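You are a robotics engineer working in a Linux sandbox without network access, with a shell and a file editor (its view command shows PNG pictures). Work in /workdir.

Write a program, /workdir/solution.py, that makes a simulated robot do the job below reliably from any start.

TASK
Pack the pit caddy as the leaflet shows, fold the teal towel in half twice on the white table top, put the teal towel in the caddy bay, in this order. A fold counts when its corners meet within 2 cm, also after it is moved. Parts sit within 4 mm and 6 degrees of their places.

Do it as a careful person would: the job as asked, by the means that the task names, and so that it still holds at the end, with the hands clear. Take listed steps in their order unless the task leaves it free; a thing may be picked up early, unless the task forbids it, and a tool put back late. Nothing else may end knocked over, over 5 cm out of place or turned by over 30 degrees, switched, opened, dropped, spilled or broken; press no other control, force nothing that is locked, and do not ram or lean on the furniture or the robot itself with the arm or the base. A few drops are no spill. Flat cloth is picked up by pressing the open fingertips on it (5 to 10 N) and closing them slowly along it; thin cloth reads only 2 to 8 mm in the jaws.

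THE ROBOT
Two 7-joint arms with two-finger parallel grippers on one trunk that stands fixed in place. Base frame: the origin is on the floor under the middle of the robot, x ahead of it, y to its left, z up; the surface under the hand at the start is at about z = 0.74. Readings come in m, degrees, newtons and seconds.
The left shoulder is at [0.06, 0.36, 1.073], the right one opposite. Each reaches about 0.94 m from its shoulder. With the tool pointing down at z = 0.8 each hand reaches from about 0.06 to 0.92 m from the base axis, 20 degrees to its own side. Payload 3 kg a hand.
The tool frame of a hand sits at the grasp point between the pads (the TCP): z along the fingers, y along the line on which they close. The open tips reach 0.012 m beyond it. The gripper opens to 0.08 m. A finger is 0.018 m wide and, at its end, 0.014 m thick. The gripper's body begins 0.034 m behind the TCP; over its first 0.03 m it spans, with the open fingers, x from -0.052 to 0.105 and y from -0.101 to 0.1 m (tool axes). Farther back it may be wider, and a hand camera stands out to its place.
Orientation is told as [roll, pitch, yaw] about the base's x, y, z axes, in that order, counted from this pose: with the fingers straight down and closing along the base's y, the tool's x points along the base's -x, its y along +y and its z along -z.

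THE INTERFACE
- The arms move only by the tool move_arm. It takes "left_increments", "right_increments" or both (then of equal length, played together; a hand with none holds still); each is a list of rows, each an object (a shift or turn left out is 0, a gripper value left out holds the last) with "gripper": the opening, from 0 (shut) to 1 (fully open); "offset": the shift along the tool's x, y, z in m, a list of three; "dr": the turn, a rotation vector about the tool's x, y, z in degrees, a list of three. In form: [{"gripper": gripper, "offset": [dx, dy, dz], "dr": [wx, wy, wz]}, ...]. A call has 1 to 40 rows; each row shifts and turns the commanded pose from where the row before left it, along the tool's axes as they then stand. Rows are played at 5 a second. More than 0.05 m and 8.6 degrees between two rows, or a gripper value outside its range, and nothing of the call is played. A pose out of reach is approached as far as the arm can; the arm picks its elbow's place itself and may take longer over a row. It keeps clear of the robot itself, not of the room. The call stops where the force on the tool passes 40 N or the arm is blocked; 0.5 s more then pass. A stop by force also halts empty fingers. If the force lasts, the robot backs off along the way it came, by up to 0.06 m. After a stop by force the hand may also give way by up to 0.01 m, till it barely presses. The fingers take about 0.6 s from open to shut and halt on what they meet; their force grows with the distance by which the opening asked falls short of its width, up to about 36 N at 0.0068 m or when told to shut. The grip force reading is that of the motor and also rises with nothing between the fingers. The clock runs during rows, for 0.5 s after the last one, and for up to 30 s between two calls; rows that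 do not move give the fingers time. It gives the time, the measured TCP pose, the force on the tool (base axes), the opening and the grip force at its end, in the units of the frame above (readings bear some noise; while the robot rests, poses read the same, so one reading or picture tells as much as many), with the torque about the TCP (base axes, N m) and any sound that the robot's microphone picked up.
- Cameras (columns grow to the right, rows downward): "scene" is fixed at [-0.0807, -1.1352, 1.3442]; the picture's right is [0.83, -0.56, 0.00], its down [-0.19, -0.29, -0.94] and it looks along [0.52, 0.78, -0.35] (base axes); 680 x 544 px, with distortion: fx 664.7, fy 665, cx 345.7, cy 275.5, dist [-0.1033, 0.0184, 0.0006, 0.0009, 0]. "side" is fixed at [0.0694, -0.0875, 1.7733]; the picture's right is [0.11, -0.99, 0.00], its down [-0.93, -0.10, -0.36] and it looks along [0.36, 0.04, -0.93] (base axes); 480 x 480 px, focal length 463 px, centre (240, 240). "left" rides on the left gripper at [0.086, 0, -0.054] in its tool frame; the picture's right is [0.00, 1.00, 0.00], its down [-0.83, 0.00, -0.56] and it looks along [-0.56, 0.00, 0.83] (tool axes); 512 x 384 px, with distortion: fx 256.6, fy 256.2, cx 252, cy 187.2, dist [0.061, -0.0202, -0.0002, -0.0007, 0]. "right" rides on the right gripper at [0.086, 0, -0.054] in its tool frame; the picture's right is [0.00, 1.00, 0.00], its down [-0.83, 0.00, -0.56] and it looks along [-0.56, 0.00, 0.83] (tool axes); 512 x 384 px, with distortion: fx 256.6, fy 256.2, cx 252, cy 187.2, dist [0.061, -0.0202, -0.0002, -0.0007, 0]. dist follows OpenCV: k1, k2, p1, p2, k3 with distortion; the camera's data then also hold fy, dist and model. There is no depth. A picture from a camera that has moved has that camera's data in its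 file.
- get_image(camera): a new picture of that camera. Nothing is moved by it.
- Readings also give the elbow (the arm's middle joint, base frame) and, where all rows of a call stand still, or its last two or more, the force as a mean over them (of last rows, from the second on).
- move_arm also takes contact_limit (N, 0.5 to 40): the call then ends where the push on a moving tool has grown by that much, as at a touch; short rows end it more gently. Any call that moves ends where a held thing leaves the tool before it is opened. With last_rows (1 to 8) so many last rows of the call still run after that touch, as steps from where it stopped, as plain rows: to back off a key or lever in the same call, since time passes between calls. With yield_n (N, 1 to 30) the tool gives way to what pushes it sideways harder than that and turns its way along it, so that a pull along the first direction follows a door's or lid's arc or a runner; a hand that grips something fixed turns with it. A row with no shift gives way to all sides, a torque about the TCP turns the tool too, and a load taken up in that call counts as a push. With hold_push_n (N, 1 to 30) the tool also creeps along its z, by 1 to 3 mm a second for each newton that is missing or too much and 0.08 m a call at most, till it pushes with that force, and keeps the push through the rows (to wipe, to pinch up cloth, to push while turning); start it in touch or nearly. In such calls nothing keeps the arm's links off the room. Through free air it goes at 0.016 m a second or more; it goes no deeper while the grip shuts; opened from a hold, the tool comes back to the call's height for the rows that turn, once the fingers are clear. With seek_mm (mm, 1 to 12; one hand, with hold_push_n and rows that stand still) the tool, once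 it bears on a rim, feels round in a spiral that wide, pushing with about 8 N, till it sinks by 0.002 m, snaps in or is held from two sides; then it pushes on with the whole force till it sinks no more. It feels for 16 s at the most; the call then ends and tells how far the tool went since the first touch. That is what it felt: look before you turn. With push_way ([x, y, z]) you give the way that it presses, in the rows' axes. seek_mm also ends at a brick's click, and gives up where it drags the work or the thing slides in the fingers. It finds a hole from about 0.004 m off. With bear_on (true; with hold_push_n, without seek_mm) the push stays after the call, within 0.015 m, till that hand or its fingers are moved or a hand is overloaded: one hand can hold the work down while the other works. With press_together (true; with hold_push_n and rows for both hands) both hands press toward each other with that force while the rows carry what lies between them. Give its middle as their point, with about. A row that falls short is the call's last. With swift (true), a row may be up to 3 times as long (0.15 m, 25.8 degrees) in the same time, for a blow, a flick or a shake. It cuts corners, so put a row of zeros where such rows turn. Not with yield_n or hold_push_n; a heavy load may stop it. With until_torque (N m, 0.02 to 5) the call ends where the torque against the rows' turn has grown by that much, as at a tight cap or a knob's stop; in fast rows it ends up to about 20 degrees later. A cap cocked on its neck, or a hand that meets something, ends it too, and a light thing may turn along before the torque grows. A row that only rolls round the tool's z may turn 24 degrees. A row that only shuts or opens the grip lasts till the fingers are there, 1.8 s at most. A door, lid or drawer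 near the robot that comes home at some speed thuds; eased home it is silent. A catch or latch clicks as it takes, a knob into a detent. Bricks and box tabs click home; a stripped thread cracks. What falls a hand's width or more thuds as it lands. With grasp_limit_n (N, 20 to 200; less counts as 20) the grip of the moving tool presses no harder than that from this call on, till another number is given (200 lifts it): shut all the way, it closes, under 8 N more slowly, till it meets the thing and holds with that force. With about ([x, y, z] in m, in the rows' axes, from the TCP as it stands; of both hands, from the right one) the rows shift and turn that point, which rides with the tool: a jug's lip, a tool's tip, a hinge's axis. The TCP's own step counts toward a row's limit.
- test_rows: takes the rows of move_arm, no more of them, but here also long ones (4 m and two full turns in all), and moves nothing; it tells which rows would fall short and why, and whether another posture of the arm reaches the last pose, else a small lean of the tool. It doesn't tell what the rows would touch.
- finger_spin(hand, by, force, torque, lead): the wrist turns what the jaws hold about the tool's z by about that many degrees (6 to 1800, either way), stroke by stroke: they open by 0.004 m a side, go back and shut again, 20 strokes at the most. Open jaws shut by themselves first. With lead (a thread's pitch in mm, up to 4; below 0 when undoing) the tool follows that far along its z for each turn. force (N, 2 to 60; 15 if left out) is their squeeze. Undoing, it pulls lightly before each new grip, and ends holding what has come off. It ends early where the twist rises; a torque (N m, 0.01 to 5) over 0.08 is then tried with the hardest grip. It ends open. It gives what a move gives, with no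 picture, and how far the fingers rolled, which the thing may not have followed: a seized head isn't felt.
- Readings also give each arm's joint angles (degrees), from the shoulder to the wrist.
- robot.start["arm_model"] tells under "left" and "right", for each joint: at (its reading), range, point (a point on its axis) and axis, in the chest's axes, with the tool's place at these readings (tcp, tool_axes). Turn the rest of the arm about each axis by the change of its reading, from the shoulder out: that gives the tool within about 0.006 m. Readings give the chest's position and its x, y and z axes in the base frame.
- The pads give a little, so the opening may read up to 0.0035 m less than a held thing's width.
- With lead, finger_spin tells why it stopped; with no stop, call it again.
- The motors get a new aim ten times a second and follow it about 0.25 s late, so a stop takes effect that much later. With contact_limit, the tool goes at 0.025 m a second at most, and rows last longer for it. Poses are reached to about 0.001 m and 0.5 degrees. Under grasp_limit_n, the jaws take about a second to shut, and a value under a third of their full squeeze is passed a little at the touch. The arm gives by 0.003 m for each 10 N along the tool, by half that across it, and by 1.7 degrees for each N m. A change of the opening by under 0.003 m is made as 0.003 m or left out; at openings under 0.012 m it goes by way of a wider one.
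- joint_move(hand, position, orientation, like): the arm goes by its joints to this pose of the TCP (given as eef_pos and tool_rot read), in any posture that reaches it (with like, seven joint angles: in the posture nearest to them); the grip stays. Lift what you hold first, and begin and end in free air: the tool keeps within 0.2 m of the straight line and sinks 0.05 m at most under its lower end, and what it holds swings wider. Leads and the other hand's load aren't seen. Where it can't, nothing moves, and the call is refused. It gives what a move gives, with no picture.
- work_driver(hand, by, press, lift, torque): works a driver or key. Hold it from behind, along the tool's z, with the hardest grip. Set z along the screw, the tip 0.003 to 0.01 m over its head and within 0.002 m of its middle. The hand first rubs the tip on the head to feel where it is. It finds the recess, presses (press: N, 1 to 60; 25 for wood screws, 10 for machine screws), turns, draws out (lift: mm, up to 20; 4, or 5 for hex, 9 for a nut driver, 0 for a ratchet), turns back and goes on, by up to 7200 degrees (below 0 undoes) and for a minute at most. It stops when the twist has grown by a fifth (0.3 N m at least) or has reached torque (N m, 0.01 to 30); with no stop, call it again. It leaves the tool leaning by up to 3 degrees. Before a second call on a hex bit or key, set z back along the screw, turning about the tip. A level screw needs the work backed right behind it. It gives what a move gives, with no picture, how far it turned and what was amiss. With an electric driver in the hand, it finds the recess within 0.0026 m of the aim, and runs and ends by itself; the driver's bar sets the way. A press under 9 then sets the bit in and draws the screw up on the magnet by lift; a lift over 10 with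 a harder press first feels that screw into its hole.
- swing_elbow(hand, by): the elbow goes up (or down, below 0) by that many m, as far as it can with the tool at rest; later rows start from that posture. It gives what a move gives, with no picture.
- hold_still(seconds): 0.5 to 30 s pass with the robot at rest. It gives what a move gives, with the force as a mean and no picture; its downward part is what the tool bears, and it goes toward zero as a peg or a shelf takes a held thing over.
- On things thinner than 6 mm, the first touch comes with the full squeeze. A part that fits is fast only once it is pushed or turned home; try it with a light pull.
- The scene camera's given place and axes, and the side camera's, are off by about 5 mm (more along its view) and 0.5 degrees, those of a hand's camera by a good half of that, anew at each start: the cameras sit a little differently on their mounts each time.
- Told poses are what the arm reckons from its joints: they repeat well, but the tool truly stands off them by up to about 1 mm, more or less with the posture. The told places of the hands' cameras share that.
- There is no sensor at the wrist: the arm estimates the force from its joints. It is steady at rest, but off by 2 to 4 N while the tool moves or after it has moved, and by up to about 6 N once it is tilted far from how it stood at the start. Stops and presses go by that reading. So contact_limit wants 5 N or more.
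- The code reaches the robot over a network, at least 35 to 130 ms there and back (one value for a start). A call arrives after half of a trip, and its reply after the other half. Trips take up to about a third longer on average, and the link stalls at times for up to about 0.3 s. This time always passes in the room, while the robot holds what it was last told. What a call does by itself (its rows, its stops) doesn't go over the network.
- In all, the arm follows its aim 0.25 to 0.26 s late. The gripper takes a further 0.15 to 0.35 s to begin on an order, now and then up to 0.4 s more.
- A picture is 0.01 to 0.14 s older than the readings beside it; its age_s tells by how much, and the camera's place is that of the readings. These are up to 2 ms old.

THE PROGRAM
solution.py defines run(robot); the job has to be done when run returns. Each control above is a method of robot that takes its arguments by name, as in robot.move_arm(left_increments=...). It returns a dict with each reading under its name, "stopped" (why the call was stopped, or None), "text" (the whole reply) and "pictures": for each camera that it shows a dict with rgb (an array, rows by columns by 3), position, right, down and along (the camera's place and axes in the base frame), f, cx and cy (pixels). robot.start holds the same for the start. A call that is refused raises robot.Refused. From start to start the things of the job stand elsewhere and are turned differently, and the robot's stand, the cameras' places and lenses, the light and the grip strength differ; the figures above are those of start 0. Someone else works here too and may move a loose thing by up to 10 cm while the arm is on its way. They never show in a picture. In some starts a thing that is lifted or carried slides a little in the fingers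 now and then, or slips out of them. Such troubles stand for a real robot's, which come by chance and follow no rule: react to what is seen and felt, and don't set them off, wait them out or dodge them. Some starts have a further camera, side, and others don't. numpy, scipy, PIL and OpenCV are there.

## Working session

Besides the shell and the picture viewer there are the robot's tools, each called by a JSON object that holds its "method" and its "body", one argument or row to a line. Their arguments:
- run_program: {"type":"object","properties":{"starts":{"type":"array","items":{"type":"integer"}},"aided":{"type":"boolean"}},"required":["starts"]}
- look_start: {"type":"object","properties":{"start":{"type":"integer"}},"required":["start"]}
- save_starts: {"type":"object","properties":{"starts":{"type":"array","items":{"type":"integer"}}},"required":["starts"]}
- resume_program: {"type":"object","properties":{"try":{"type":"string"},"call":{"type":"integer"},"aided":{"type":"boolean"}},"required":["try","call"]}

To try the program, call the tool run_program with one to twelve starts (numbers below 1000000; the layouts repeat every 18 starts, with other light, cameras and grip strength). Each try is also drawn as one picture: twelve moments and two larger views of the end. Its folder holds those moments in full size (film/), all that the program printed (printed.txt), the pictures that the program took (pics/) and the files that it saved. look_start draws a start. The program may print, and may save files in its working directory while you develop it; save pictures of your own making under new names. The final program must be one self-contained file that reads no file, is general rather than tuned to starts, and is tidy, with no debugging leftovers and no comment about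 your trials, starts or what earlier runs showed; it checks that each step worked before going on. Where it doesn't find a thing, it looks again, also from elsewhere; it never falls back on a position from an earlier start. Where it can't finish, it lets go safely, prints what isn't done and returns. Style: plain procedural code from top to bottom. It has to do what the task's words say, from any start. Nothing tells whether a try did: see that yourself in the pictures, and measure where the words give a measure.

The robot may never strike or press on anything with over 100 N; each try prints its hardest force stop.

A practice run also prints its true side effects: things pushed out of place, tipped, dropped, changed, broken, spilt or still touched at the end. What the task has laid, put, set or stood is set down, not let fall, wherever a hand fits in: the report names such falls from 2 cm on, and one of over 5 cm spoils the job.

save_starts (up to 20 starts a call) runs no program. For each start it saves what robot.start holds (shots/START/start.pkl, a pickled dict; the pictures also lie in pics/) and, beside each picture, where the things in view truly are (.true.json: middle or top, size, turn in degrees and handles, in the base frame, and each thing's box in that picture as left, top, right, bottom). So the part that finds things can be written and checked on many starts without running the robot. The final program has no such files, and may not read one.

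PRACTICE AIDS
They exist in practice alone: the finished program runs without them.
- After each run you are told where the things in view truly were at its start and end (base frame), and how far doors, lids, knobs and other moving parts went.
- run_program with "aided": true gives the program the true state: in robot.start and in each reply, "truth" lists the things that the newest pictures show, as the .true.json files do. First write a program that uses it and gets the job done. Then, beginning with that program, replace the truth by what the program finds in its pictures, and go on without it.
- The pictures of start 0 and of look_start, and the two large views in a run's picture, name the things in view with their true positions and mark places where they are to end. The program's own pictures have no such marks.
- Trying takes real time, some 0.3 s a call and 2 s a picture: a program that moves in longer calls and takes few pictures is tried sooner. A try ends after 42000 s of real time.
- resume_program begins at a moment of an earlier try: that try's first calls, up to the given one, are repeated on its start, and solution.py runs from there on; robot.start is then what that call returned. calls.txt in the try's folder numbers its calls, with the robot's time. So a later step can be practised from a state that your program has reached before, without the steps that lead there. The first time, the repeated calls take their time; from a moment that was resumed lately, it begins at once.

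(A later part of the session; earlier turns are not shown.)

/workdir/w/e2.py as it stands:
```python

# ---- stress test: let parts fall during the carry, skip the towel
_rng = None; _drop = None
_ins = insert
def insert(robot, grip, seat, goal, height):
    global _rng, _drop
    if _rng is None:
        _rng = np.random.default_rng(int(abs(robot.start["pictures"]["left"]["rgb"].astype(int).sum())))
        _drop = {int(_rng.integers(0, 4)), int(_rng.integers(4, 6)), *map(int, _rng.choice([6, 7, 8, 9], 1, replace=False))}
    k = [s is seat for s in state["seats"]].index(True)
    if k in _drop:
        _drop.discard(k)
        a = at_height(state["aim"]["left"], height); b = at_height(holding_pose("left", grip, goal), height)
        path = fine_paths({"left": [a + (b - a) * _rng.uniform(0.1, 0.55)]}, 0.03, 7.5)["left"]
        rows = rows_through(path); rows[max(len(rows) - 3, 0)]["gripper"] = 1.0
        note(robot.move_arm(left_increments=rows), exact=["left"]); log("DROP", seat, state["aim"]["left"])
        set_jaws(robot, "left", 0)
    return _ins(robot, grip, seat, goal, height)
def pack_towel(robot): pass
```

{"method": "run_program", "body": {
  "starts": [5,6,7,8,9,10,11,12,13,14,16,17],
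  "aided": true
}}

```text
start 5: the program ran to its end; ended at 336 s after 229 calls; force stops 0; side effects: none; picture: runs/054_start5/film.png
truly, at the start (base frame, m): white dish wheel middle [0.367, -0.01, 0.752], turned 130.0 degrees; white dish wheel middle [0.511, -0.106, 0.752], turned 11.0 degrees; white dish wheel middle [0.484, -0.005, 0.752], turned -86.0 degrees; white dish wheel middle [0.61, -0.01, 0.752], turned -99.0 degrees; red oil bottle middle [0.33, -0.081, 0.784], turned -6.0 degrees; yellow oil bottle middle [0.411, -0.24, 0.784], turned -91.0 degrees; green oil bottle middle [0.385, -0.092, 0.784], turned 16.0 degrees; purple oil bottle middle [0.41, -0.149, 0.784], turned -67.0 degrees; short race pack middle [0.598, -0.155, 0.788], turned -149.0 degrees; short race pack middle [0.639, -0.087, 0.788], turned -100.0 degrees; teal towel middle [0.742, -0.288, 0.76], its own corners [[0.724, -0.264, 0.749], [0.644, -0.312, 0.741], [0.836, -0.367, 0.741], [0.815, -0.204, 0.742]], 23% lying open; white table top top [0.6, -0.25, 0.74], turned -90.0 degrees; caddy bay top [0.408, 0.18, 0.744], turned -90.0 degrees; leaflet middle [0.805, 0.114, 0.873], turned -91.0 degrees; pit caddy middle [0.46, 0.18, 0.799], turned -90.0 degrees; yellow club t-shirt middle [0.475, -0.608, 0.776], its own corners (two of the hem, then the upper outer ends) [[0.396, -0.607, 0.742], [0.468, -0.597, 0.742], [0.522, -0.7, 0.741], [0.42, -0.525, 0.741]], the middle of its top edge [0.556, -0.62, 0.745], 19% lying open
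truly, at the end (base frame, m): white dish wheel middle [0.552, 0.27, 0.831], turned 130.0 degrees; white dish wheel middle [0.552, 0.27, 0.806], turned 171.0 degrees; white dish wheel middle [0.552, 0.27, 0.756], turned 93.0 degrees; white dish wheel middle [0.552, 0.269, 0.781], turned -160.0 degrees; red oil bottle middle [0.33, -0.081, 0.784], turned -6.0 degrees; yellow oil bottle middle [0.411, -0.24, 0.784], turned -91.0 degrees; green oil bottle middle [0.385, -0.092, 0.784], turned 16.0 degrees; purple oil bottle middle [0.41, -0.149, 0.784], turned -67.0 degrees; short race pack middle [0.553, 0.166, 0.792], turned 90.0 degrees; short race pack middle [0.677, 0.013, 0.752], turned -11.0 degrees; teal towel middle [0.742, -0.288, 0.76], its own corners [[0.724, -0.264, 0.749], [0.644, -0.312, 0.741], [0.836, -0.367, 0.741], [0.815, -0.204, 0.742]], 23% lying open; white table top top [0.6, -0.25, 0.74], turned -90.0 degrees; caddy bay top [0.407, 0.181, 0.744], turned -90.0 degrees; yellow club t-shirt middle [0.475, -0.608, 0.776], its own corners (two of the hem, then the upper outer ends) [[0.396, -0.607, 0.742], [0.468, -0.597, 0.742], [0.522, -0.7, 0.741], [0.42, -0.525, 0.741]], the middle of its top edge [0.556, -0.62, 0.745], 19% lying open; pit caddy middle [0.459, 0.182, 0.799], turned -90.0 degrees
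Not done: a blue pack could not be packed
calls 229 looks 69 filled 5

start 6: the program ran to its end; ended at 566 s after 445 calls; force stops 0; side effects: none; picture: runs/054_start6/film.png
truly, at the start (base frame, m): white dish wheel middle [0.278, 0.251, 0.752], turned -173.0 degrees; white dish wheel middle [0.381, 0.017, 0.752], turned -110.0 degrees; white dish wheel middle [0.485, 0.247, 0.752], turned -66.0 degrees; white dish wheel middle [0.587, 0.241, 0.752], turned 130.0 degrees; red oil bottle middle [0.557, 0.166, 0.784], turned -55.0 degrees; yellow oil bottle middle [0.313, 0.175, 0.784], turned -91.0 degrees; green oil bottle middle [0.271, 0.078, 0.784], turned -43.0 degrees; purple oil bottle middle [0.408, 0.255, 0.784], turned 175.0 degrees; short race pack middle [0.418, 0.138, 0.788], turned 116.0 degrees; short race pack middle [0.495, 0.117, 0.788], turned 79.0 degrees; teal towel middle [0.688, 0.023, 0.763], its own corners [[0.676, 0.065, 0.75], [0.6, -0.009, 0.741], [0.793, -0.041, 0.741], [0.768, 0.109, 0.749]], 22% lying open; white table top top [0.55, 0.0, 0.74], turned -90.0 degrees; caddy bay top [0.358, 0.43, 0.744], turned -90.0 degrees; pit caddy middle [0.41, 0.43, 0.799], turned -90.0 degrees; leaflet middle [0.759, 0.371, 0.873], turned -88.0 degrees; yellow club t-shirt middle [0.425, -0.358, 0.776], its own corners (two of the hem, then the upper outer ends) [[0.346, -0.358, 0.742], [0.417, -0.347, 0.742], [0.472, -0.45, 0.741], [0.37, -0.275, 0.741]], the middle of its top edge [0.506, -0.37, 0.745], 19% lying open
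truly, at the end (base frame, m): white dish wheel middle [0.501, 0.516, 0.806], turned 128.0 degrees; white dish wheel middle [0.502, 0.517, 0.756], turned 30.0 degrees; white dish wheel middle [0.501, 0.516, 0.781], turned -5.0 degrees; white dish wheel middle [0.501, 0.516, 0.831], turned 129.0 degrees; red oil bottle middle [0.475, 0.457, 0.788], turned 85.0 degrees; yellow oil bottle middle [0.528, 0.457, 0.788], turned -151.0 degrees; green oil bottle middle [0.475, 0.326, 0.788], turned -73.0 degrees; purple oil bottle middle [0.527, 0.326, 0.788], turned 148.0 degrees; short race pack middle [0.501, 0.413, 0.792], turned 90.0 degrees; short race pack middle [0.501, 0.371, 0.792], turned -90.0 degrees; teal towel middle [0.688, 0.023, 0.763], its own corners [[0.676, 0.065, 0.75], [0.6, -0.009, 0.741], [0.793, -0.041, 0.741], [0.768, 0.109, 0.749]], 22% lying open; white table top top [0.55, 0.0, 0.74], turned -90.0 degrees; caddy bay top [0.355, 0.429, 0.744], turned -90.0 degrees; folded yellow club t-shirt middle [0.405, -0.635, 0.771], turned -89.0 degrees; pit caddy middle [0.407, 0.429, 0.799], turned -90.0 degrees; yellow club t-shirt middle [0.425, -0.358, 0.776], its own corners (two of the hem, then the upper outer ends) [[0.346, -0.358, 0.742], [0.417, -0.347, 0.742], [0.472, -0.45, 0.741], [0.37, -0.275, 0.741]], the middle of its top edge [0.506, -0.37, 0.745], 19% lying open
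calls 445 looks 115 filled 10

start 7: the program ran to its end; ended at 570 s after 421 calls; force stops 0; side effects: none; picture: runs/054_start7/film.png
truly, at the start (base frame, m): white dish wheel middle [0.388, -0.04, 0.752], turned -7.0 degrees; white dish wheel middle [0.509, 0.066, 0.752], turned -89.0 degrees; white dish wheel middle [0.515, 0.143, 0.752], turned -90.0 degrees; white dish wheel middle [0.645, 0.116, 0.752], turned -108.0 degrees; red oil bottle middle [0.329, 0.058, 0.784], turned -132.0 degrees; yellow oil bottle middle [0.411, 0.067, 0.784], turned -82.0 degrees; green oil bottle middle [0.318, -0.052, 0.784], turned 125.0 degrees; purple oil bottle middle [0.359, 0.16, 0.784], turned 107.0 degrees; short race pack middle [0.537, -0.004, 0.788], turned -1.0 degrees; short race pack middle [0.632, 0.033, 0.788], turned -63.0 degrees; teal towel middle [0.69, -0.136, 0.759], its own corners [[0.665, -0.106, 0.741], [0.63, -0.191, 0.741], [0.811, -0.177, 0.741], [0.748, -0.001, 0.741]], 27% lying open; white table top top [0.6, -0.1, 0.74], turned -90.0 degrees; caddy bay top [0.408, 0.33, 0.744], turned -90.0 degrees; pit caddy middle [0.46, 0.33, 0.799], turned -90.0 degrees; leaflet middle [0.799, 0.327, 0.873], turned -89.0 degrees; yellow club t-shirt middle [0.475, -0.458, 0.776], its own corners (two of the hem, then the upper outer ends) [[0.396, -0.458, 0.742], [0.467, -0.447, 0.742], [0.522, -0.55, 0.741], [0.42, -0.375, 0.741]], the middle of its top edge [0.556, -0.47, 0.745], 19% lying open
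truly, at the end (base frame, m): white dish wheel middle [0.552, 0.418, 0.781], turned 44.0 degrees; white dish wheel middle [0.552, 0.418, 0.831], turned -51.0 degrees; white dish wheel middle [0.552, 0.418, 0.806], turned 87.0 degrees; white dish wheel middle [0.552, 0.419, 0.756], turned 12.0 degrees; red oil bottle middle [0.526, 0.358, 0.788], turned 158.0 degrees; yellow oil bottle middle [0.578, 0.358, 0.788], turned 42.0 degrees; green oil bottle middle [0.526, 0.228, 0.788], turned 155.0 degrees; purple oil bottle middle [0.579, 0.229, 0.788], turned 75.0 degrees; short race pack middle [0.553, 0.315, 0.792], turned -90.0 degrees; short race pack middle [0.553, 0.272, 0.792], turned -90.0 degrees; teal towel middle [0.69, -0.136, 0.759], its own corners [[0.665, -0.106, 0.741], [0.63, -0.191, 0.741], [0.811, -0.177, 0.741], [0.748, -0.001, 0.741]], 27% lying open; white table top top [0.6, -0.1, 0.74], turned -90.0 degrees; caddy bay top [0.407, 0.33, 0.744], turned -90.0 degrees; yellow club t-shirt middle [0.475, -0.458, 0.776], its own corners (two of the hem, then the upper outer ends) [[0.396, -0.458, 0.742], [0.467, -0.447, 0.742], [0.522, -0.55, 0.741], [0.42, -0.375, 0.741]], the middle of its top edge [0.556, -0.47, 0.745], 19% lying open; pit caddy middle [0.459, 0.33, 0.799], turned -90.0 degrees; folded yellow club t-shirt middle [0.455, -0.735, 0.771], turned -89.0 degrees
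calls 421 looks 112 filled 10

start 8: the program ran to its end; ended at 889 s after 360 calls; force stops 0; side effects: none; picture: runs/054_start8/film.png
truly, at the start (base frame, m): white dish wheel middle [0.461, 0.114, 0.752], turned 160.0 degrees; white dish wheel middle [0.39, 0.24, 0.752], turned -103.0 degrees; white dish wheel middle [0.491, 0.24, 0.752], turned -93.0 degrees; white dish wheel middle [0.574, 0.243, 0.752], turned -80.0 degrees; red oil bottle middle [0.275, 0.071, 0.784], turned 70.0 degrees; yellow oil bottle middle [0.546, 0.173, 0.784], turned 116.0 degrees; green oil bottle middle [0.47, 0.038, 0.784], turned -141.0 degrees; purple oil bottle middle [0.388, 0.044, 0.784], turned -88.0 degrees; short race pack middle [0.538, 0.063, 0.788], turned 98.0 degrees; short race pack middle [0.593, 0.123, 0.788], turned -83.0 degrees; teal towel middle [0.65, -0.032, 0.761], its own corners [[0.611, 0.019, 0.749], [0.575, -0.091, 0.741], [0.779, -0.059, 0.741], [0.736, 0.092, 0.741]], 27% lying open; white table top top [0.55, 0.0, 0.74], turned -90.0 degrees; caddy bay top [0.358, 0.43, 0.744], turned -90.0 degrees; pit caddy middle [0.41, 0.43, 0.799], turned -90.0 degrees; leaflet middle [0.754, 0.418, 0.873], turned -91.0 degrees; yellow club t-shirt middle [0.425, -0.358, 0.776], its own corners (two of the hem, then the upper outer ends) [[0.346, -0.358, 0.742], [0.417, -0.347, 0.742], [0.472, -0.45, 0.741], [0.37, -0.275, 0.741]], the middle of its top edge [0.506, -0.37, 0.745], 19% lying open
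truly, at the end (base frame, m): white dish wheel middle [0.503, 0.518, 0.806], turned 56.0 degrees; white dish wheel middle [0.503, 0.519, 0.756], turned -142.0 degrees; white dish wheel middle [0.492, 0.35, 0.785], turned -31.0 degrees; white dish wheel middle [0.503, 0.519, 0.781], turned -19.0 degrees; red oil bottle middle [0.275, 0.071, 0.784], turned 70.0 degrees; yellow oil bottle middle [0.546, 0.173, 0.784], turned 116.0 degrees; green oil bottle middle [0.47, 0.038, 0.784], turned -141.0 degrees; purple oil bottle middle [0.388, 0.044, 0.784], turned -88.0 degrees; short race pack middle [0.538, 0.063, 0.788], turned 98.0 degrees; short race pack middle [0.593, 0.123, 0.788], turned -83.0 degrees; teal towel middle [0.65, -0.032, 0.761], its own corners [[0.611, 0.019, 0.749], [0.575, -0.091, 0.741], [0.779, -0.059, 0.741], [0.736, 0.092, 0.741]], 27% lying open; white table top top [0.55, 0.0, 0.74], turned -90.0 degrees; caddy bay top [0.358, 0.43, 0.744], turned -90.0 degrees; folded yellow club t-shirt middle [0.405, -0.635, 0.771], turned -89.0 degrees; pit caddy middle [0.41, 0.43, 0.799], turned -90.0 degrees; yellow club t-shirt middle [0.425, -0.358, 0.776], its own corners (two of the hem, then the upper outer ends) [[0.346, -0.358, 0.742], [0.417, -0.347, 0.742], [0.472, -0.45, 0.741], [0.37, -0.275, 0.741]], the middle of its top edge [0.506, -0.37, 0.745], 19% lying open
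Not done: a dark wheel could not be packed
calls 360 looks 137 filled 3

start 9: the program ran to its end; ended at 492 s after 407 calls; force stops 0; side effects: none; picture: runs/054_start9/film.png
truly, at the start (base frame, m): white dish wheel middle [0.271, 0.147, 0.752], turned -86.0 degrees; white dish wheel middle [0.394, 0.13, 0.752], turned -109.0 degrees; white dish wheel middle [0.595, 0.062, 0.752], turned -1.0 degrees; white dish wheel middle [0.485, 0.068, 0.752], turned -14.0 degrees; red oil bottle middle [0.324, 0.05, 0.784], turned 107.0 degrees; yellow oil bottle middle [0.343, -0.082, 0.784], turned -135.0 degrees; green oil bottle middle [0.599, 0.227, 0.784], turned -31.0 degrees; purple oil bottle middle [0.398, 0.052, 0.784], turned -70.0 degrees; short race pack middle [0.519, -0.044, 0.788], turned -52.0 degrees; short race pack middle [0.424, -0.026, 0.788], turned -128.0 degrees; teal towel middle [0.687, -0.143, 0.761], its own corners [[0.659, -0.113, 0.741], [0.605, -0.196, 0.743], [0.79, -0.18, 0.741], [0.752, -0.027, 0.754]], 25% lying open; white table top top [0.55, -0.1, 0.74], turned -90.0 degrees; caddy bay top [0.358, 0.33, 0.744], turned -90.0 degrees; leaflet middle [0.736, 0.327, 0.873], turned -90.0 degrees; pit caddy middle [0.41, 0.33, 0.799], turned -90.0 degrees
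truly, at the end (base frame, m): white dish wheel middle [0.504, 0.419, 0.781], turned 104.0 degrees; white dish wheel middle [0.503, 0.419, 0.756], turned 151.0 degrees; white dish wheel middle [0.504, 0.418, 0.831], turned -140.0 degrees; white dish wheel middle [0.504, 0.418, 0.806], turned -54.0 degrees; red oil bottle middle [0.477, 0.358, 0.788], turned 167.0 degrees; yellow oil bottle middle [0.53, 0.359, 0.788], turned 165.0 degrees; green oil bottle middle [0.478, 0.229, 0.788], turned -2.0 degrees; purple oil bottle middle [0.53, 0.229, 0.788], turned -176.0 degrees; short race pack middle [0.504, 0.315, 0.792], turned -90.0 degrees; short race pack middle [0.504, 0.273, 0.792], turned 90.0 degrees; teal towel middle [0.687, -0.143, 0.761], its own corners [[0.659, -0.113, 0.741], [0.605, -0.196, 0.743], [0.79, -0.18, 0.741], [0.752, -0.027, 0.754]], 25% lying open; white table top top [0.55, -0.1, 0.74], turned -90.0 degrees; caddy bay top [0.358, 0.331, 0.744], turned -90.0 degrees; yellow club t-shirt middle [0.425, -0.458, 0.776], its own corners (two of the hem, then the upper outer ends) [[0.346, -0.458, 0.742], [0.417, -0.447, 0.742], [0.472, -0.55, 0.741], [0.37, -0.375, 0.741]], the middle of its top edge [0.506, -0.47, 0.745], 19% lying open; pit caddy middle [0.41, 0.331, 0.799], turned -90.0 degrees; folded yellow club t-shirt middle [0.405, -0.735, 0.771], turned -89.0 degrees
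calls 407 looks 105 filled 10

start 10: the program ran to its end; ended at 464 s after 342 calls; force stops 0; side effects: none; picture: runs/054_start10/film.png
truly, at the start (base frame, m): white dish wheel middle [0.326, 0.119, 0.752], turned -103.0 degrees; white dish wheel middle [0.442, -0.139, 0.752], turned 2.0 degrees; white dish wheel middle [0.556, -0.058, 0.752], turned -5.0 degrees; white dish wheel middle [0.638, 0.138, 0.752], turned -66.0 degrees; red oil bottle middle [0.482, -0.015, 0.784], turned 64.0 degrees; yellow oil bottle middle [0.456, 0.07, 0.784], turned 68.0 degrees; green oil bottle middle [0.485, 0.152, 0.784], turned -163.0 degrees; purple oil bottle middle [0.597, 0.039, 0.784], turned -42.0 degrees; short race pack middle [0.547, 0.119, 0.788], turned 170.0 degrees; short race pack middle [0.672, 0.048, 0.788], turned -74.0 degrees; teal towel middle [0.718, -0.098, 0.758], its own corners [[0.684, -0.073, 0.745], [0.609, -0.164, 0.741], [0.84, -0.164, 0.741], [0.76, -0.012, 0.743]], 29% lying open; white table top top [0.6, -0.1, 0.74], turned -90.0 degrees; caddy bay top [0.408, 0.33, 0.744], turned -90.0 degrees; pit caddy middle [0.46, 0.33, 0.799], turned -90.0 degrees; leaflet middle [0.794, 0.349, 0.873], turned -90.0 degrees; yellow club t-shirt middle [0.475, -0.458, 0.776], its own corners (two of the hem, then the upper outer ends) [[0.396, -0.457, 0.742], [0.468, -0.447, 0.742], [0.522, -0.55, 0.741], [0.42, -0.375, 0.741]], the middle of its top edge [0.556, -0.47, 0.745], 19% lying open
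truly, at the end (base frame, m): 
Not done: a blue pack could not be packed
calls 342 looks 81 filled 5

start 11: the program ran to its end; ended at 389 s after 254 calls; force stops 0; side effects: none; picture: runs/054_start11/film.png
truly, at the start (base frame, m): white dish wheel middle [0.384, 0.012, 0.752], turned 94.0 degrees; white dish wheel middle [0.437, 0.091, 0.752], turned -93.0 degrees; white dish wheel middle [0.514, 0.101, 0.752], turned -94.0 degrees; white dish wheel middle [0.604, 0.095, 0.752], turned -81.0 degrees; red oil bottle middle [0.31, 0.01, 0.784], turned -149.0 degrees; yellow oil bottle middle [0.504, -0.112, 0.784], turned 153.0 degrees; green oil bottle middle [0.474, 0.025, 0.784], turned -156.0 degrees; purple oil bottle middle [0.457, -0.034, 0.784], turned 149.0 degrees; short race pack middle [0.428, -0.099, 0.788], turned 48.0 degrees; short race pack middle [0.661, 0.0, 0.788], turned 100.0 degrees; teal towel middle [0.662, -0.182, 0.76], its own corners [[0.639, -0.18, 0.743], [0.604, -0.267, 0.741], [0.761, -0.153, 0.741], [0.641, -0.077, 0.741]], 23% lying open; white table top top [0.6, -0.15, 0.74], turned -90.0 degrees; caddy bay top [0.408, 0.28, 0.744], turned -90.0 degrees; pit caddy middle [0.46, 0.28, 0.799], turned -90.0 degrees; leaflet middle [0.794, 0.246, 0.873], turned -89.0 degrees
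truly, at the end (base frame, m): white dish wheel middle [0.554, 0.368, 0.806], turned -83.0 degrees; white dish wheel middle [0.452, 0.121, 0.764], turned -86.0 degrees; white dish wheel middle [0.554, 0.368, 0.781], turned 116.0 degrees; white dish wheel middle [0.554, 0.369, 0.756], turned 129.0 degrees; red oil bottle middle [0.31, 0.01, 0.784], turned -149.0 degrees; yellow oil bottle middle [0.504, -0.112, 0.784], turned 153.0 degrees; green oil bottle middle [0.474, 0.025, 0.784], turned -156.0 degrees; purple oil bottle middle [0.457, -0.034, 0.784], turned 149.0 degrees; short race pack middle [0.428, -0.099, 0.788], turned 48.0 degrees; short race pack middle [0.661, 0.0, 0.788], turned 100.0 degrees; teal towel middle [0.662, -0.182, 0.76], its own corners [[0.639, -0.18, 0.743], [0.604, -0.267, 0.741], [0.761, -0.153, 0.741], [0.641, -0.077, 0.741]], 23% lying open; white table top top [0.6, -0.15, 0.74], turned -90.0 degrees; caddy bay top [0.408, 0.28, 0.744], turned -90.0 degrees; yellow club t-shirt middle [0.475, -0.508, 0.776], its own corners (two of the hem, then the upper outer ends) [[0.396, -0.507, 0.742], [0.468, -0.497, 0.742], [0.522, -0.6, 0.741], [0.42, -0.425, 0.741]], the middle of its top edge [0.556, -0.52, 0.745], 19% lying open; pit caddy middle [0.46, 0.28, 0.799], turned -90.0 degrees; folded yellow club t-shirt middle [0.455, -0.785, 0.771], turned -89.0 degrees
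Not done: a dark wheel could not be packed
calls 254 looks 74 filled 3

start 12: the program ran to its end; ended at 558 s after 416 calls; force stops 0; side effects: none; picture: runs/054_start12/film.png
truly, at the start (base frame, m): white dish wheel middle [0.276, 0.047, 0.752], turned 35.0 degrees; white dish wheel middle [0.362, -0.075, 0.752], turned 121.0 degrees; white dish wheel middle [0.446, 0.041, 0.752], turned -4.0 degrees; white dish wheel middle [0.55, 0.048, 0.752], turned -94.0 degrees; red oil bottle middle [0.302, -0.156, 0.784], turned 13.0 degrees; yellow oil bottle middle [0.452, -0.126, 0.784], turned 164.0 degrees; green oil bottle middle [0.625, 0.068, 0.784], turned -124.0 degrees; purple oil bottle middle [0.571, -0.077, 0.784], turned 77.0 degrees; short race pack middle [0.372, 0.017, 0.788], turned -133.0 degrees; short race pack middle [0.546, -0.022, 0.788], turned -104.0 degrees; teal towel middle [0.707, -0.195, 0.759], its own corners [[0.666, -0.142, 0.741], [0.6, -0.239, 0.741], [0.827, -0.268, 0.741], [0.763, -0.109, 0.741]], 26% lying open; white table top top [0.55, -0.2, 0.74], turned -90.0 degrees; caddy bay top [0.358, 0.23, 0.744], turned -90.0 degrees; pit caddy middle [0.41, 0.23, 0.799], turned -90.0 degrees; leaflet middle [0.767, 0.206, 0.873], turned -90.0 degrees; yellow club t-shirt middle [0.425, -0.558, 0.776], its own corners (two of the hem, then the upper outer ends) [[0.346, -0.558, 0.742], [0.417, -0.547, 0.742], [0.472, -0.65, 0.741], [0.37, -0.475, 0.741]], the middle of its top edge [0.506, -0.57, 0.745], 19% lying open
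truly, at the end (base frame, m): white dish wheel middle [0.501, 0.319, 0.756], turned 65.0 degrees; white dish wheel middle [0.501, 0.318, 0.781], turned 150.0 degrees; white dish wheel middle [0.501, 0.319, 0.831], turned 27.0 degrees; white dish wheel middle [0.501, 0.319, 0.806], turned -162.0 degrees; red oil bottle middle [0.302, -0.156, 0.784], turned 13.0 degrees; yellow oil bottle middle [0.496, -0.129, 0.754], turned 86.0 degrees; green oil bottle middle [0.593, 0.157, 0.754], turned -170.0 degrees; purple oil bottle middle [0.527, 0.128, 0.788], turned 48.0 degrees; short race pack middle [0.501, 0.173, 0.792], turned 90.0 degrees; short race pack middle [0.501, 0.215, 0.792], turned -90.0 degrees; teal towel middle [0.707, -0.195, 0.759], its own corners [[0.666, -0.142, 0.741], [0.6, -0.239, 0.741], [0.827, -0.268, 0.741], [0.763, -0.109, 0.741]], 26% lying open; white table top top [0.55, -0.2, 0.74], turned -90.0 degrees; caddy bay top [0.356, 0.23, 0.744], turned -90.0 degrees; yellow club t-shirt middle [0.425, -0.558, 0.776], its own corners (two of the hem, then the upper outer ends) [[0.346, -0.558, 0.742], [0.417, -0.547, 0.742], [0.472, -0.65, 0.741], [0.37, -0.475, 0.741]], the middle of its top edge [0.506, -0.57, 0.745], 19% lying open; pit caddy middle [0.408, 0.23, 0.799], turned -90.0 degrees; folded yellow club t-shirt middle [0.405, -0.835, 0.771], turned -89.0 degrees
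Not done: a green bottle could not be packed
calls 416 looks 110 filled 7

start 13: the program ran to its end; ended at 651 s after 468 calls; force stops 2, the hardest at 40 N; side effects: pit oil0 on the floor; picture: runs/054_start13/film.png
truly, at the start (base frame, m): white dish wheel middle [0.347, 0.102, 0.752], turned 83.0 degrees; white dish wheel middle [0.499, -0.07, 0.752], turned -137.0 degrees; white dish wheel middle [0.452, 0.082, 0.752], turned -88.0 degrees; white dish wheel middle [0.701, 0.001, 0.752], turned -88.0 degrees; red oil bottle middle [0.273, 0.106, 0.784], turned -170.0 degrees; yellow oil bottle middle [0.319, -0.052, 0.784], turned -67.0 degrees; green oil bottle middle [0.444, 0.013, 0.784], turned 94.0 degrees; purple oil bottle middle [0.574, -0.142, 0.784], turned 41.0 degrees; short race pack middle [0.381, 0.034, 0.788], turned 73.0 degrees; short race pack middle [0.581, 0.016, 0.788], turned -76.0 degrees; teal towel middle [0.726, -0.171, 0.758], its own corners [[0.7, -0.144, 0.741], [0.669, -0.226, 0.741], [0.841, -0.203, 0.741], [0.796, -0.043, 0.741]], 25% lying open; white table top top [0.6, -0.15, 0.74], turned -90.0 degrees; caddy bay top [0.408, 0.28, 0.744], turned -90.0 degrees; pit caddy middle [0.46, 0.28, 0.799], turned -90.0 degrees; leaflet middle [0.786, 0.27, 0.873], turned -94.0 degrees
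truly, at the end (base frame, m): white dish wheel middle [0.553, 0.368, 0.806], turned 155.0 degrees; white dish wheel middle [0.553, 0.368, 0.756], turned -87.0 degrees; white dish wheel middle [0.552, 0.367, 0.781], turned -125.0 degrees; white dish wheel middle [0.552, 0.367, 0.831], turned -9.0 degrees; red oil bottle middle [0.325, 0.106, 0.014], turned -92.0 degrees; yellow oil bottle middle [0.578, 0.307, 0.788], turned -128.0 degrees; green oil bottle middle [0.527, 0.178, 0.788], turned 126.0 degrees; purple oil bottle middle [0.579, 0.177, 0.788], turned 11.0 degrees; short race pack middle [0.552, 0.263, 0.792], turned 90.0 degrees; short race pack middle [0.552, 0.221, 0.792], turned 90.0 degrees; teal towel middle [0.726, -0.171, 0.758], its own corners [[0.7, -0.144, 0.741], [0.669, -0.226, 0.741], [0.841, -0.203, 0.741], [0.796, -0.043, 0.741]], 25% lying open; white table top top [0.6, -0.15, 0.74], turned -90.0 degrees; caddy bay top [0.407, 0.279, 0.744], turned -90.0 degrees; yellow club t-shirt middle [0.475, -0.508, 0.776], its own corners (two of the hem, then the upper outer ends) [[0.396, -0.507, 0.742], [0.468, -0.497, 0.742], [0.522, -0.6, 0.741], [0.42, -0.425, 0.741]], the middle of its top edge [0.556, -0.52, 0.745], 19% lying open; pit caddy middle [0.459, 0.279, 0.799], turned -90.0 degrees; folded yellow club t-shirt middle [0.455, -0.785, 0.771], turned -89.0 degrees
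Not done: a red bottle could not be packed
calls 468 looks 128 filled 9

start 14: the program ran to its end; ended at 754 s after 301 calls; force stops 0; side effects: none; picture: runs/054_start14/film.png
truly, at the start (base frame, m): white dish wheel middle [0.386, 0.231, 0.752], turned -120.0 degrees; white dish wheel middle [0.473, 0.234, 0.752], turned -90.0 degrees; white dish wheel middle [0.563, 0.197, 0.752], turned 106.0 degrees; white dish wheel middle [0.671, 0.218, 0.752], turned -56.0 degrees; red oil bottle middle [0.379, 0.073, 0.784], turned 82.0 degrees; yellow oil bottle middle [0.438, 0.138, 0.784], turned -163.0 degrees; green oil bottle middle [0.46, 0.082, 0.784], turned 118.0 degrees; purple oil bottle middle [0.727, 0.096, 0.784], turned -166.0 degrees; short race pack middle [0.615, 0.082, 0.788], turned -80.0 degrees; short race pack middle [0.52, 0.119, 0.788], turned -37.0 degrees; teal towel middle [0.726, -0.033, 0.76], its own corners [[0.712, -0.007, 0.741], [0.659, -0.081, 0.741], [0.84, -0.086, 0.741], [0.816, 0.084, 0.742]], 26% lying open; white table top top [0.65, 0.0, 0.74], turned -90.0 degrees; caddy bay top [0.458, 0.43, 0.744], turned -90.0 degrees; pit caddy middle [0.51, 0.43, 0.799], turned -90.0 degrees; leaflet middle [0.849, 0.384, 0.873], turned -90.0 degrees
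truly, at the end (base frame, m): white dish wheel middle [0.604, 0.518, 0.756], turned 92.0 degrees; white dish wheel middle [0.603, 0.518, 0.806], turned -59.0 degrees; white dish wheel middle [0.583, 0.334, 0.784], turned 46.0 degrees; white dish wheel middle [0.603, 0.518, 0.781], turned 71.0 degrees; red oil bottle middle [0.379, 0.073, 0.784], turned 82.0 degrees; yellow oil bottle middle [0.438, 0.138, 0.784], turned -163.0 degrees; green oil bottle middle [0.46, 0.082, 0.784], turned 118.0 degrees; purple oil bottle middle [0.727, 0.096, 0.784], turned -166.0 degrees; short race pack middle [0.615, 0.082, 0.788], turned -80.0 degrees; short race pack middle [0.52, 0.119, 0.788], turned -37.0 degrees; teal towel middle [0.726, -0.033, 0.76], its own corners [[0.712, -0.007, 0.741], [0.659, -0.081, 0.741], [0.84, -0.086, 0.741], [0.816, 0.084, 0.742]], 26% lying open; white table top top [0.65, 0.0, 0.74], turned -90.0 degrees; caddy bay top [0.457, 0.43, 0.744], turned -90.0 degrees; folded yellow club t-shirt middle [0.505, -0.635, 0.771], turned -89.0 degrees; pit caddy middle [0.509, 0.43, 0.799], turned -90.0 degrees; yellow club t-shirt middle [0.525, -0.358, 0.776], its own corners (two of the hem, then the upper outer ends) [[0.446, -0.358, 0.742], [0.517, -0.347, 0.742], [0.572, -0.45, 0.741], [0.47, -0.275, 0.741]], the middle of its top edge [0.606, -0.37, 0.745], 19% lying open
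Not done: a dark wheel could not be packed
calls 301 looks 117 filled 3

start 16: the program ran to its end; ended at 249 s after 191 calls; force stops 0; side effects: none; picture: runs/054_start16/film.png
truly, at the start (base frame, m): white dish wheel middle [0.381, 0.165, 0.752], turned 51.0 degrees; white dish wheel middle [0.468, 0.181, 0.752], turned -97.0 degrees; white dish wheel middle [0.568, 0.177, 0.752], turned -163.0 degrees; white dish wheel middle [0.666, 0.168, 0.752], turned 26.0 degrees; red oil bottle middle [0.467, -0.007, 0.784], turned -176.0 degrees; yellow oil bottle middle [0.66, 0.095, 0.784], turned 17.0 degrees; green oil bottle middle [0.604, 0.009, 0.784], turned -75.0 degrees; purple oil bottle middle [0.413, -0.031, 0.784], turned -103.0 degrees; short race pack middle [0.44, 0.076, 0.788], turned 119.0 degrees; short race pack middle [0.525, 0.058, 0.788], turned 79.0 degrees; teal towel middle [0.783, -0.041, 0.767], its own corners [[0.753, 0.011, 0.741], [0.677, -0.084, 0.747], [0.868, -0.072, 0.741], [0.831, 0.07, 0.745]], 19% lying open; white table top top [0.65, -0.05, 0.74], turned -90.0 degrees; caddy bay top [0.458, 0.38, 0.744], turned -90.0 degrees; pit caddy middle [0.51, 0.38, 0.799], turned -90.0 degrees; yellow club t-shirt middle [0.525, -0.408, 0.776], its own corners (two of the hem, then the upper outer ends) [[0.446, -0.407, 0.742], [0.518, -0.397, 0.742], [0.572, -0.5, 0.741], [0.47, -0.325, 0.741]], the middle of its top edge [0.606, -0.42, 0.745], 19% lying open; leaflet middle [0.834, 0.378, 0.873], turned -89.0 degrees
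truly, at the end (base frame, m): white dish wheel middle [0.604, 0.47, 0.806], turned -9.0 degrees; white dish wheel middle [0.605, 0.47, 0.756], turned 143.0 degrees; white dish wheel middle [0.605, 0.47, 0.781], turned 167.0 degrees; white dish wheel middle [0.649, 0.273, 0.788], turned 98.0 degrees; red oil bottle middle [0.467, -0.007, 0.784], turned -176.0 degrees; yellow oil bottle middle [0.66, 0.095, 0.784], turned 17.0 degrees; green oil bottle middle [0.604, 0.009, 0.784], turned -75.0 degrees; purple oil bottle middle [0.413, -0.031, 0.784], turned -103.0 degrees; short race pack middle [0.44, 0.076, 0.788], turned 119.0 degrees; short race pack middle [0.525, 0.058, 0.788], turned 79.0 degrees; teal towel middle [0.783, -0.041, 0.767], its own corners [[0.753, 0.011, 0.741], [0.677, -0.084, 0.747], [0.868, -0.072, 0.741], [0.831, 0.07, 0.745]], 19% lying open; white table top top [0.65, -0.05, 0.74], turned -90.0 degrees; caddy bay top [0.458, 0.381, 0.744], turned -90.0 degrees; yellow club t-shirt middle [0.525, -0.408, 0.776], its own corners (two of the hem, then the upper outer ends) [[0.446, -0.407, 0.742], [0.518, -0.397, 0.742], [0.572, -0.5, 0.741], [0.47, -0.325, 0.741]], the middle of its top edge [0.606, -0.42, 0.745], 19% lying open; pit caddy middle [0.51, 0.381, 0.799], turned -90.0 degrees; folded yellow club t-shirt middle [0.505, -0.684, 0.771], turned -89.0 degrees
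Not done: a dark wheel could not be packed
calls 191 looks 54 filled 3

start 17: the program ran to its end; ended at 368 s after 261 calls; force stops 0; side effects: none; picture: runs/054_start17/film.png
truly, at the start (base frame, m): white dish wheel middle [0.338, -0.103, 0.752], turned -98.0 degrees; white dish wheel middle [0.427, -0.046, 0.752], turned 83.0 degrees; white dish wheel middle [0.517, -0.024, 0.752], turned 167.0 degrees; white dish wheel middle [0.602, -0.008, 0.752], turned -89.0 degrees; red oil bottle middle [0.373, -0.173, 0.784], turned -54.0 degrees; yellow oil bottle middle [0.469, -0.199, 0.784], turned 148.0 degrees; green oil bottle middle [0.428, -0.145, 0.784], turned 176.0 degrees; purple oil bottle middle [0.528, -0.1, 0.784], turned 113.0 degrees; short race pack middle [0.603, -0.141, 0.788], turned -122.0 degrees; short race pack middle [0.656, -0.075, 0.788], turned -114.0 degrees; teal towel middle [0.743, -0.28, 0.761], its own corners [[0.718, -0.234, 0.741], [0.663, -0.322, 0.742], [0.861, -0.315, 0.741], [0.842, -0.168, 0.741]], 26% lying open; white table top top [0.6, -0.25, 0.74], turned -90.0 degrees; caddy bay top [0.408, 0.18, 0.744], turned -90.0 degrees; pit caddy middle [0.46, 0.18, 0.799], turned -90.0 degrees; leaflet middle [0.793, 0.177, 0.873], turned -91.0 degrees; yellow club t-shirt middle [0.475, -0.608, 0.776], its own corners (two of the hem, then the upper outer ends) [[0.396, -0.607, 0.742], [0.468, -0.597, 0.742], [0.522, -0.7, 0.741], [0.42, -0.525, 0.741]], the middle of its top edge [0.556, -0.62, 0.745], 19% lying open
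truly, at the end (base frame, m): white dish wheel middle [0.553, 0.275, 0.806], turned 80.0 degrees; white dish wheel middle [0.553, 0.275, 0.781], turned 4.0 degrees; white dish wheel middle [0.553, 0.276, 0.756], turned -99.0 degrees; white dish wheel middle [0.553, 0.275, 0.831], turned 91.0 degrees; red oil bottle middle [0.373, -0.173, 0.784], turned -54.0 degrees; yellow oil bottle middle [0.469, -0.199, 0.784], turned 148.0 degrees; green oil bottle middle [0.428, -0.145, 0.784], turned 176.0 degrees; purple oil bottle middle [0.368, -0.038, 0.784], turned 113.0 degrees; short race pack middle [0.552, 0.172, 0.792], turned -90.0 degrees; short race pack middle [0.531, 0.001, 0.752], turned -176.0 degrees; teal towel middle [0.743, -0.28, 0.761], its own corners [[0.718, -0.234, 0.741], [0.663, -0.322, 0.742], [0.861, -0.315, 0.741], [0.842, -0.168, 0.741]], 26% lying open; white table top top [0.6, -0.25, 0.74], turned -90.0 degrees; caddy bay top [0.407, 0.187, 0.744], turned -90.0 degrees; yellow club t-shirt middle [0.475, -0.608, 0.776], its own corners (two of the hem, then the upper outer ends) [[0.396, -0.607, 0.742], [0.468, -0.597, 0.742], [0.522, -0.7, 0.741], [0.42, -0.525, 0.741]], the middle of its top edge [0.556, -0.62, 0.745], 19% lying open; pit caddy middle [0.459, 0.187, 0.799], turned -90.0 degrees
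Not done: a blue pack could not be packed
calls 261 looks 73 filled 5
```

```bash
cd /workdir
for d in runs/00[5-9]_* runs/054_*; do echo "$d picks $(grep -c 'pick_up -> <' $d/log.txt) $(grep -B3 'held thing left' $d/log.txt | grep 'pick_up ->\|held thing left\|DROP' | awk '{printf "%s %s %s %s %s | ", $2,$3,$5,$6,$7}' | cut -c1-220)"; done 2>/dev/null
```

```text
runs/005_start0 picks 16 
runs/005_start15 picks 8 
runs/005_start3 picks 16 55.9 pick_up <dark wheel [-16.9 | 55.9 STOP in row 4 | 479.3 STOP in row 3 | 
runs/005_start5 picks 17 
runs/006_start15 picks  
runs/007_start3 picks  
runs/008_start0 picks 9 
runs/008_start1 picks 10 
runs/008_start15 picks 9 
runs/008_start2 picks 10 174.9 STOP in row 2 | 311.1 STOP in row 3 | 
runs/008_start3 picks 9 
runs/008_start4 picks 10 
runs/009_start0 picks 10 
runs/009_start1 picks 13 
runs/009_start15 picks 13 333.0 STOP in row 3 | 
runs/009_start2 picks 11 
runs/009_start3 picks 18 56.1 STOP in row 3 | 74.1 pick_up <dark wheel [-16.8 | 74.1 STOP in row 6 | 188.6 STOP in row 3 | 
runs/009_start4 picks 11 
runs/054_start10 picks 10 
runs/054_start11 picks 6 
runs/054_start12 picks 14 
runs/054_start13 picks 15 236.6 pick_up <dark wheel [-9.4 | 236.6 STOP in row 4 | 
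runs/054_start14 picks 5 
runs/054_start16 picks 4 
runs/054_start17 picks 10 88.8 STOP in row 2 | 
runs/054_start5 picks 8 
runs/054_start6 picks 19 
runs/054_start7 picks 18 162.2 pick_up <dark wheel [ | 164.2 STOP in row 4 | 
runs/054_start8 picks 8 196.6 STOP in row 3 | 329.6 STOP in row 3 | 
runs/054_start9 picks 17 
```

```bash
cd /workdir && for d in runs/00[5-9]_* runs/054_*; do [ -f $d/log.txt ] && grep -h 'pick_up \+left\|pick_up \+right\|pick_up ->\|held thing left' $d/log.txt | grep -B2 'held thing left' | grep -v '^--' | sed -E 's/ +/ /g; s/z\[[^]]*\] y-?[0-9]+ s[0-9.]+//; s/stopped in//; s/the held thing left the tool//' | cut -c1-130 | sed "s|^|$(basename $d) |"; done
```

```text
005_start3  37 43.8 > pick_up left <dark wheel [340.9 36.9 740. ] > [ 0.3409 0.0369 0.767 0. 38. -30.0318] 0.16
005_start3  46 55.9 pick_up -> <dark wheel [-16.9 0.2 20.8] > 
005_start3  47 55.9 STOP  row 4 (left hand): ; the commanded pose is now the [heard: thud] [l, [0.3961 0.1749 0.8996], [-0.7 0.1 -0.7], 0.002
005_start3  367 448.1 pick_up -> <yellow bottle [ 0.1 0.4 70.5] > 
005_start3  384 469.8 > pick_up left <yellow bottle [655. 224.3 740. ] > [ 0.655 0.2243 0.8105 0. 0. -0. ] 0.2035
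005_start3  393 479.3 STOP  row 3 (left hand): ; the commanded pose is now the [heard: thud] [l, [0.6548 0.2244 0.9439], [0.4 1.2 0.1], 0]
008_start2  90 139.7 pick_up -> <dark wheel [-16.3 0.5 20.3] > 
008_start2  104 164.9 > pick_up left <dark wheel [459.5 -2.4 740. ] > [ 0.4595 -0.0024 0.767 0. 38. 59.967 ] 0.16
008_start2  112 174.9 STOP  row 2 (left hand):  [] [l, [0.4577 0.001 0.7978], [-2.6 2.2 1.2], 0.0456]
008_start2  172 275.8 pick_up -> <dark wheel [-16.3 0.2 20.9] > 
008_start2  186 299.7 > pick_up left <dark wheel [461.2 -3. 740. ] > [ 0.4612 -0.003 0.767 0. 38. 59.9684] 0.16
008_start2  195 311.1 STOP  row 3 (left hand):  [] [l, [ 0.4604 -0.0014 0.8861], [-2.2 2.2 0.9], 0.03]
009_start15  217 305.5 pick_up -> <purple bottle [ 0.4 0.1 70.5] > 
009_start15  233 322.0 > pick_up left <green bottle [539.9 8.1 740. ] > [0.5399 0.0081 0.8105 0. 0. 0. ] 0.2035
009_start15  241 333.0 STOP  row 3 (left hand):  [] [l, [0.5403 0.0074 0.84 ], [-0.3 -1. -0.7], 0.0064]
009_start3  21 24.0 pick_up -> <dark wheel [-17.3 -0.4 21.4] > 
009_start3  37 45.3 > pick_up left <dark wheel [341.5 35.7 740. ] > [ 0.3415 0.0357 0.767 0. 38. -30.0442] 0.16
009_start3  46 56.1 STOP  row 3 (left hand):  [] [l, [0.3413 0.0354 0.9 ], [-0.2 0.6 -0.5], 0.0306]
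009_start3  51 62.1 > pick_up left <dark wheel [344.3 45.9 740. ] > [ 0.3443 0.0459 0.767 0. 38. -30.0235] 0.16
009_start3  60 74.1 pick_up -> <dark wheel [-16.8 -0.5 20.7] > 
009_start3  61 74.1 STOP  row 6 (left hand):  [heard: thud] [l, [0.4018 0.1916 0.8998], [-0.1 0. 0.8], 0.0369]
009_start3  125 161.4 pick_up -> <dark wheel [-9.9 -0.6 25.2] > 
009_start3  137 176.6 > pick_up left <dark wheel [490.3 -12.9 740. ] > [ 0.4903 -0.0129 0.767 0. 38. 9.9645] 0.16
009_start3  146 188.6 STOP  row 3 (left hand):  [] [l, [ 0.4907 -0.0126 0.8985], [ 0.6 -0.7 -0.2], 0.0036]
054_start13  153 222.7 > pick_up left <dark wheel [698.3 -1.2 740. ] > [ 0.6983 -0.0012 0.767 0. 20. -170.0335] 0.16
054_start13  162 236.6 pick_up -> <dark wheel [-9.4 -0. 25.5] > 
054_start13  163 236.6 STOP  row 4 (left hand): ; the commanded pose is now the measured one [heard: thud] [l, [ 0.6717 -0.0161 0.9001], [-1.1
054_start17  46 64.8 pick_up -> <dark wheel [-16.4 0.3 21.4] > 
054_start17  53 77.5 > pick_up left <dark wheel [462.9 -43.2 740. ] > [ 0.4629 -0.0432 0.767 0. 38. -140.0291] 0.16
054_start17  61 88.8 STOP  row 2 (left hand): ; the commanded pose is now the measured one [] [l, [ 0.463 -0.0431 0.797 ], [0.6 1.3 0.8], 0.05
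054_start7  108 149.5 > pick_up left <dark wheel [508.7 64.1 740. ] > [ 0.5087 0.0641 0.767 0. -20. -40.0261] 0.16
054_start7  117 162.2 pick_up -> <dark wheel [ 7.8 0. 25.6] > 
054_start7  120 164.2 STOP  row 4 (left hand): ; the commanded pose is now the measured one [heard: thud] [l, [ 0.4583 -0.1639 0.8427], [0.9 
054_start8  72 126.5 pick_up -> <dark wheel [-1.1 -0.5 26.6] > 
054_start8  94 184.8 > pick_up left <dark wheel [319.5 -90.7 740. ] > [ 0.3195 -0.0907 0.767 0. 38. -0.0534] 0.16
054_start8  103 196.6 STOP  row 3 (left hand): ; the commanded pose is now the measured one [heard: thud] [l, [ 0.3186 -0.0907 0.8997], [-0.4
054_start8  127 258.9 pick_up -> <dark wheel [-16.6 -0.3 20.9] > 
054_start8  153 318.6 > pick_up left <dark wheel [461.1 114.1 740. ] > [ 0.4611 0.1141 0.767 0. 0. -80.0371] 0.16
054_start8  162 329.6 STOP  row 3 (left hand): ; the commanded pose is now the measured one [heard: thud] [l, [0.4612 0.1141 0.9001], [-0.3 0
```

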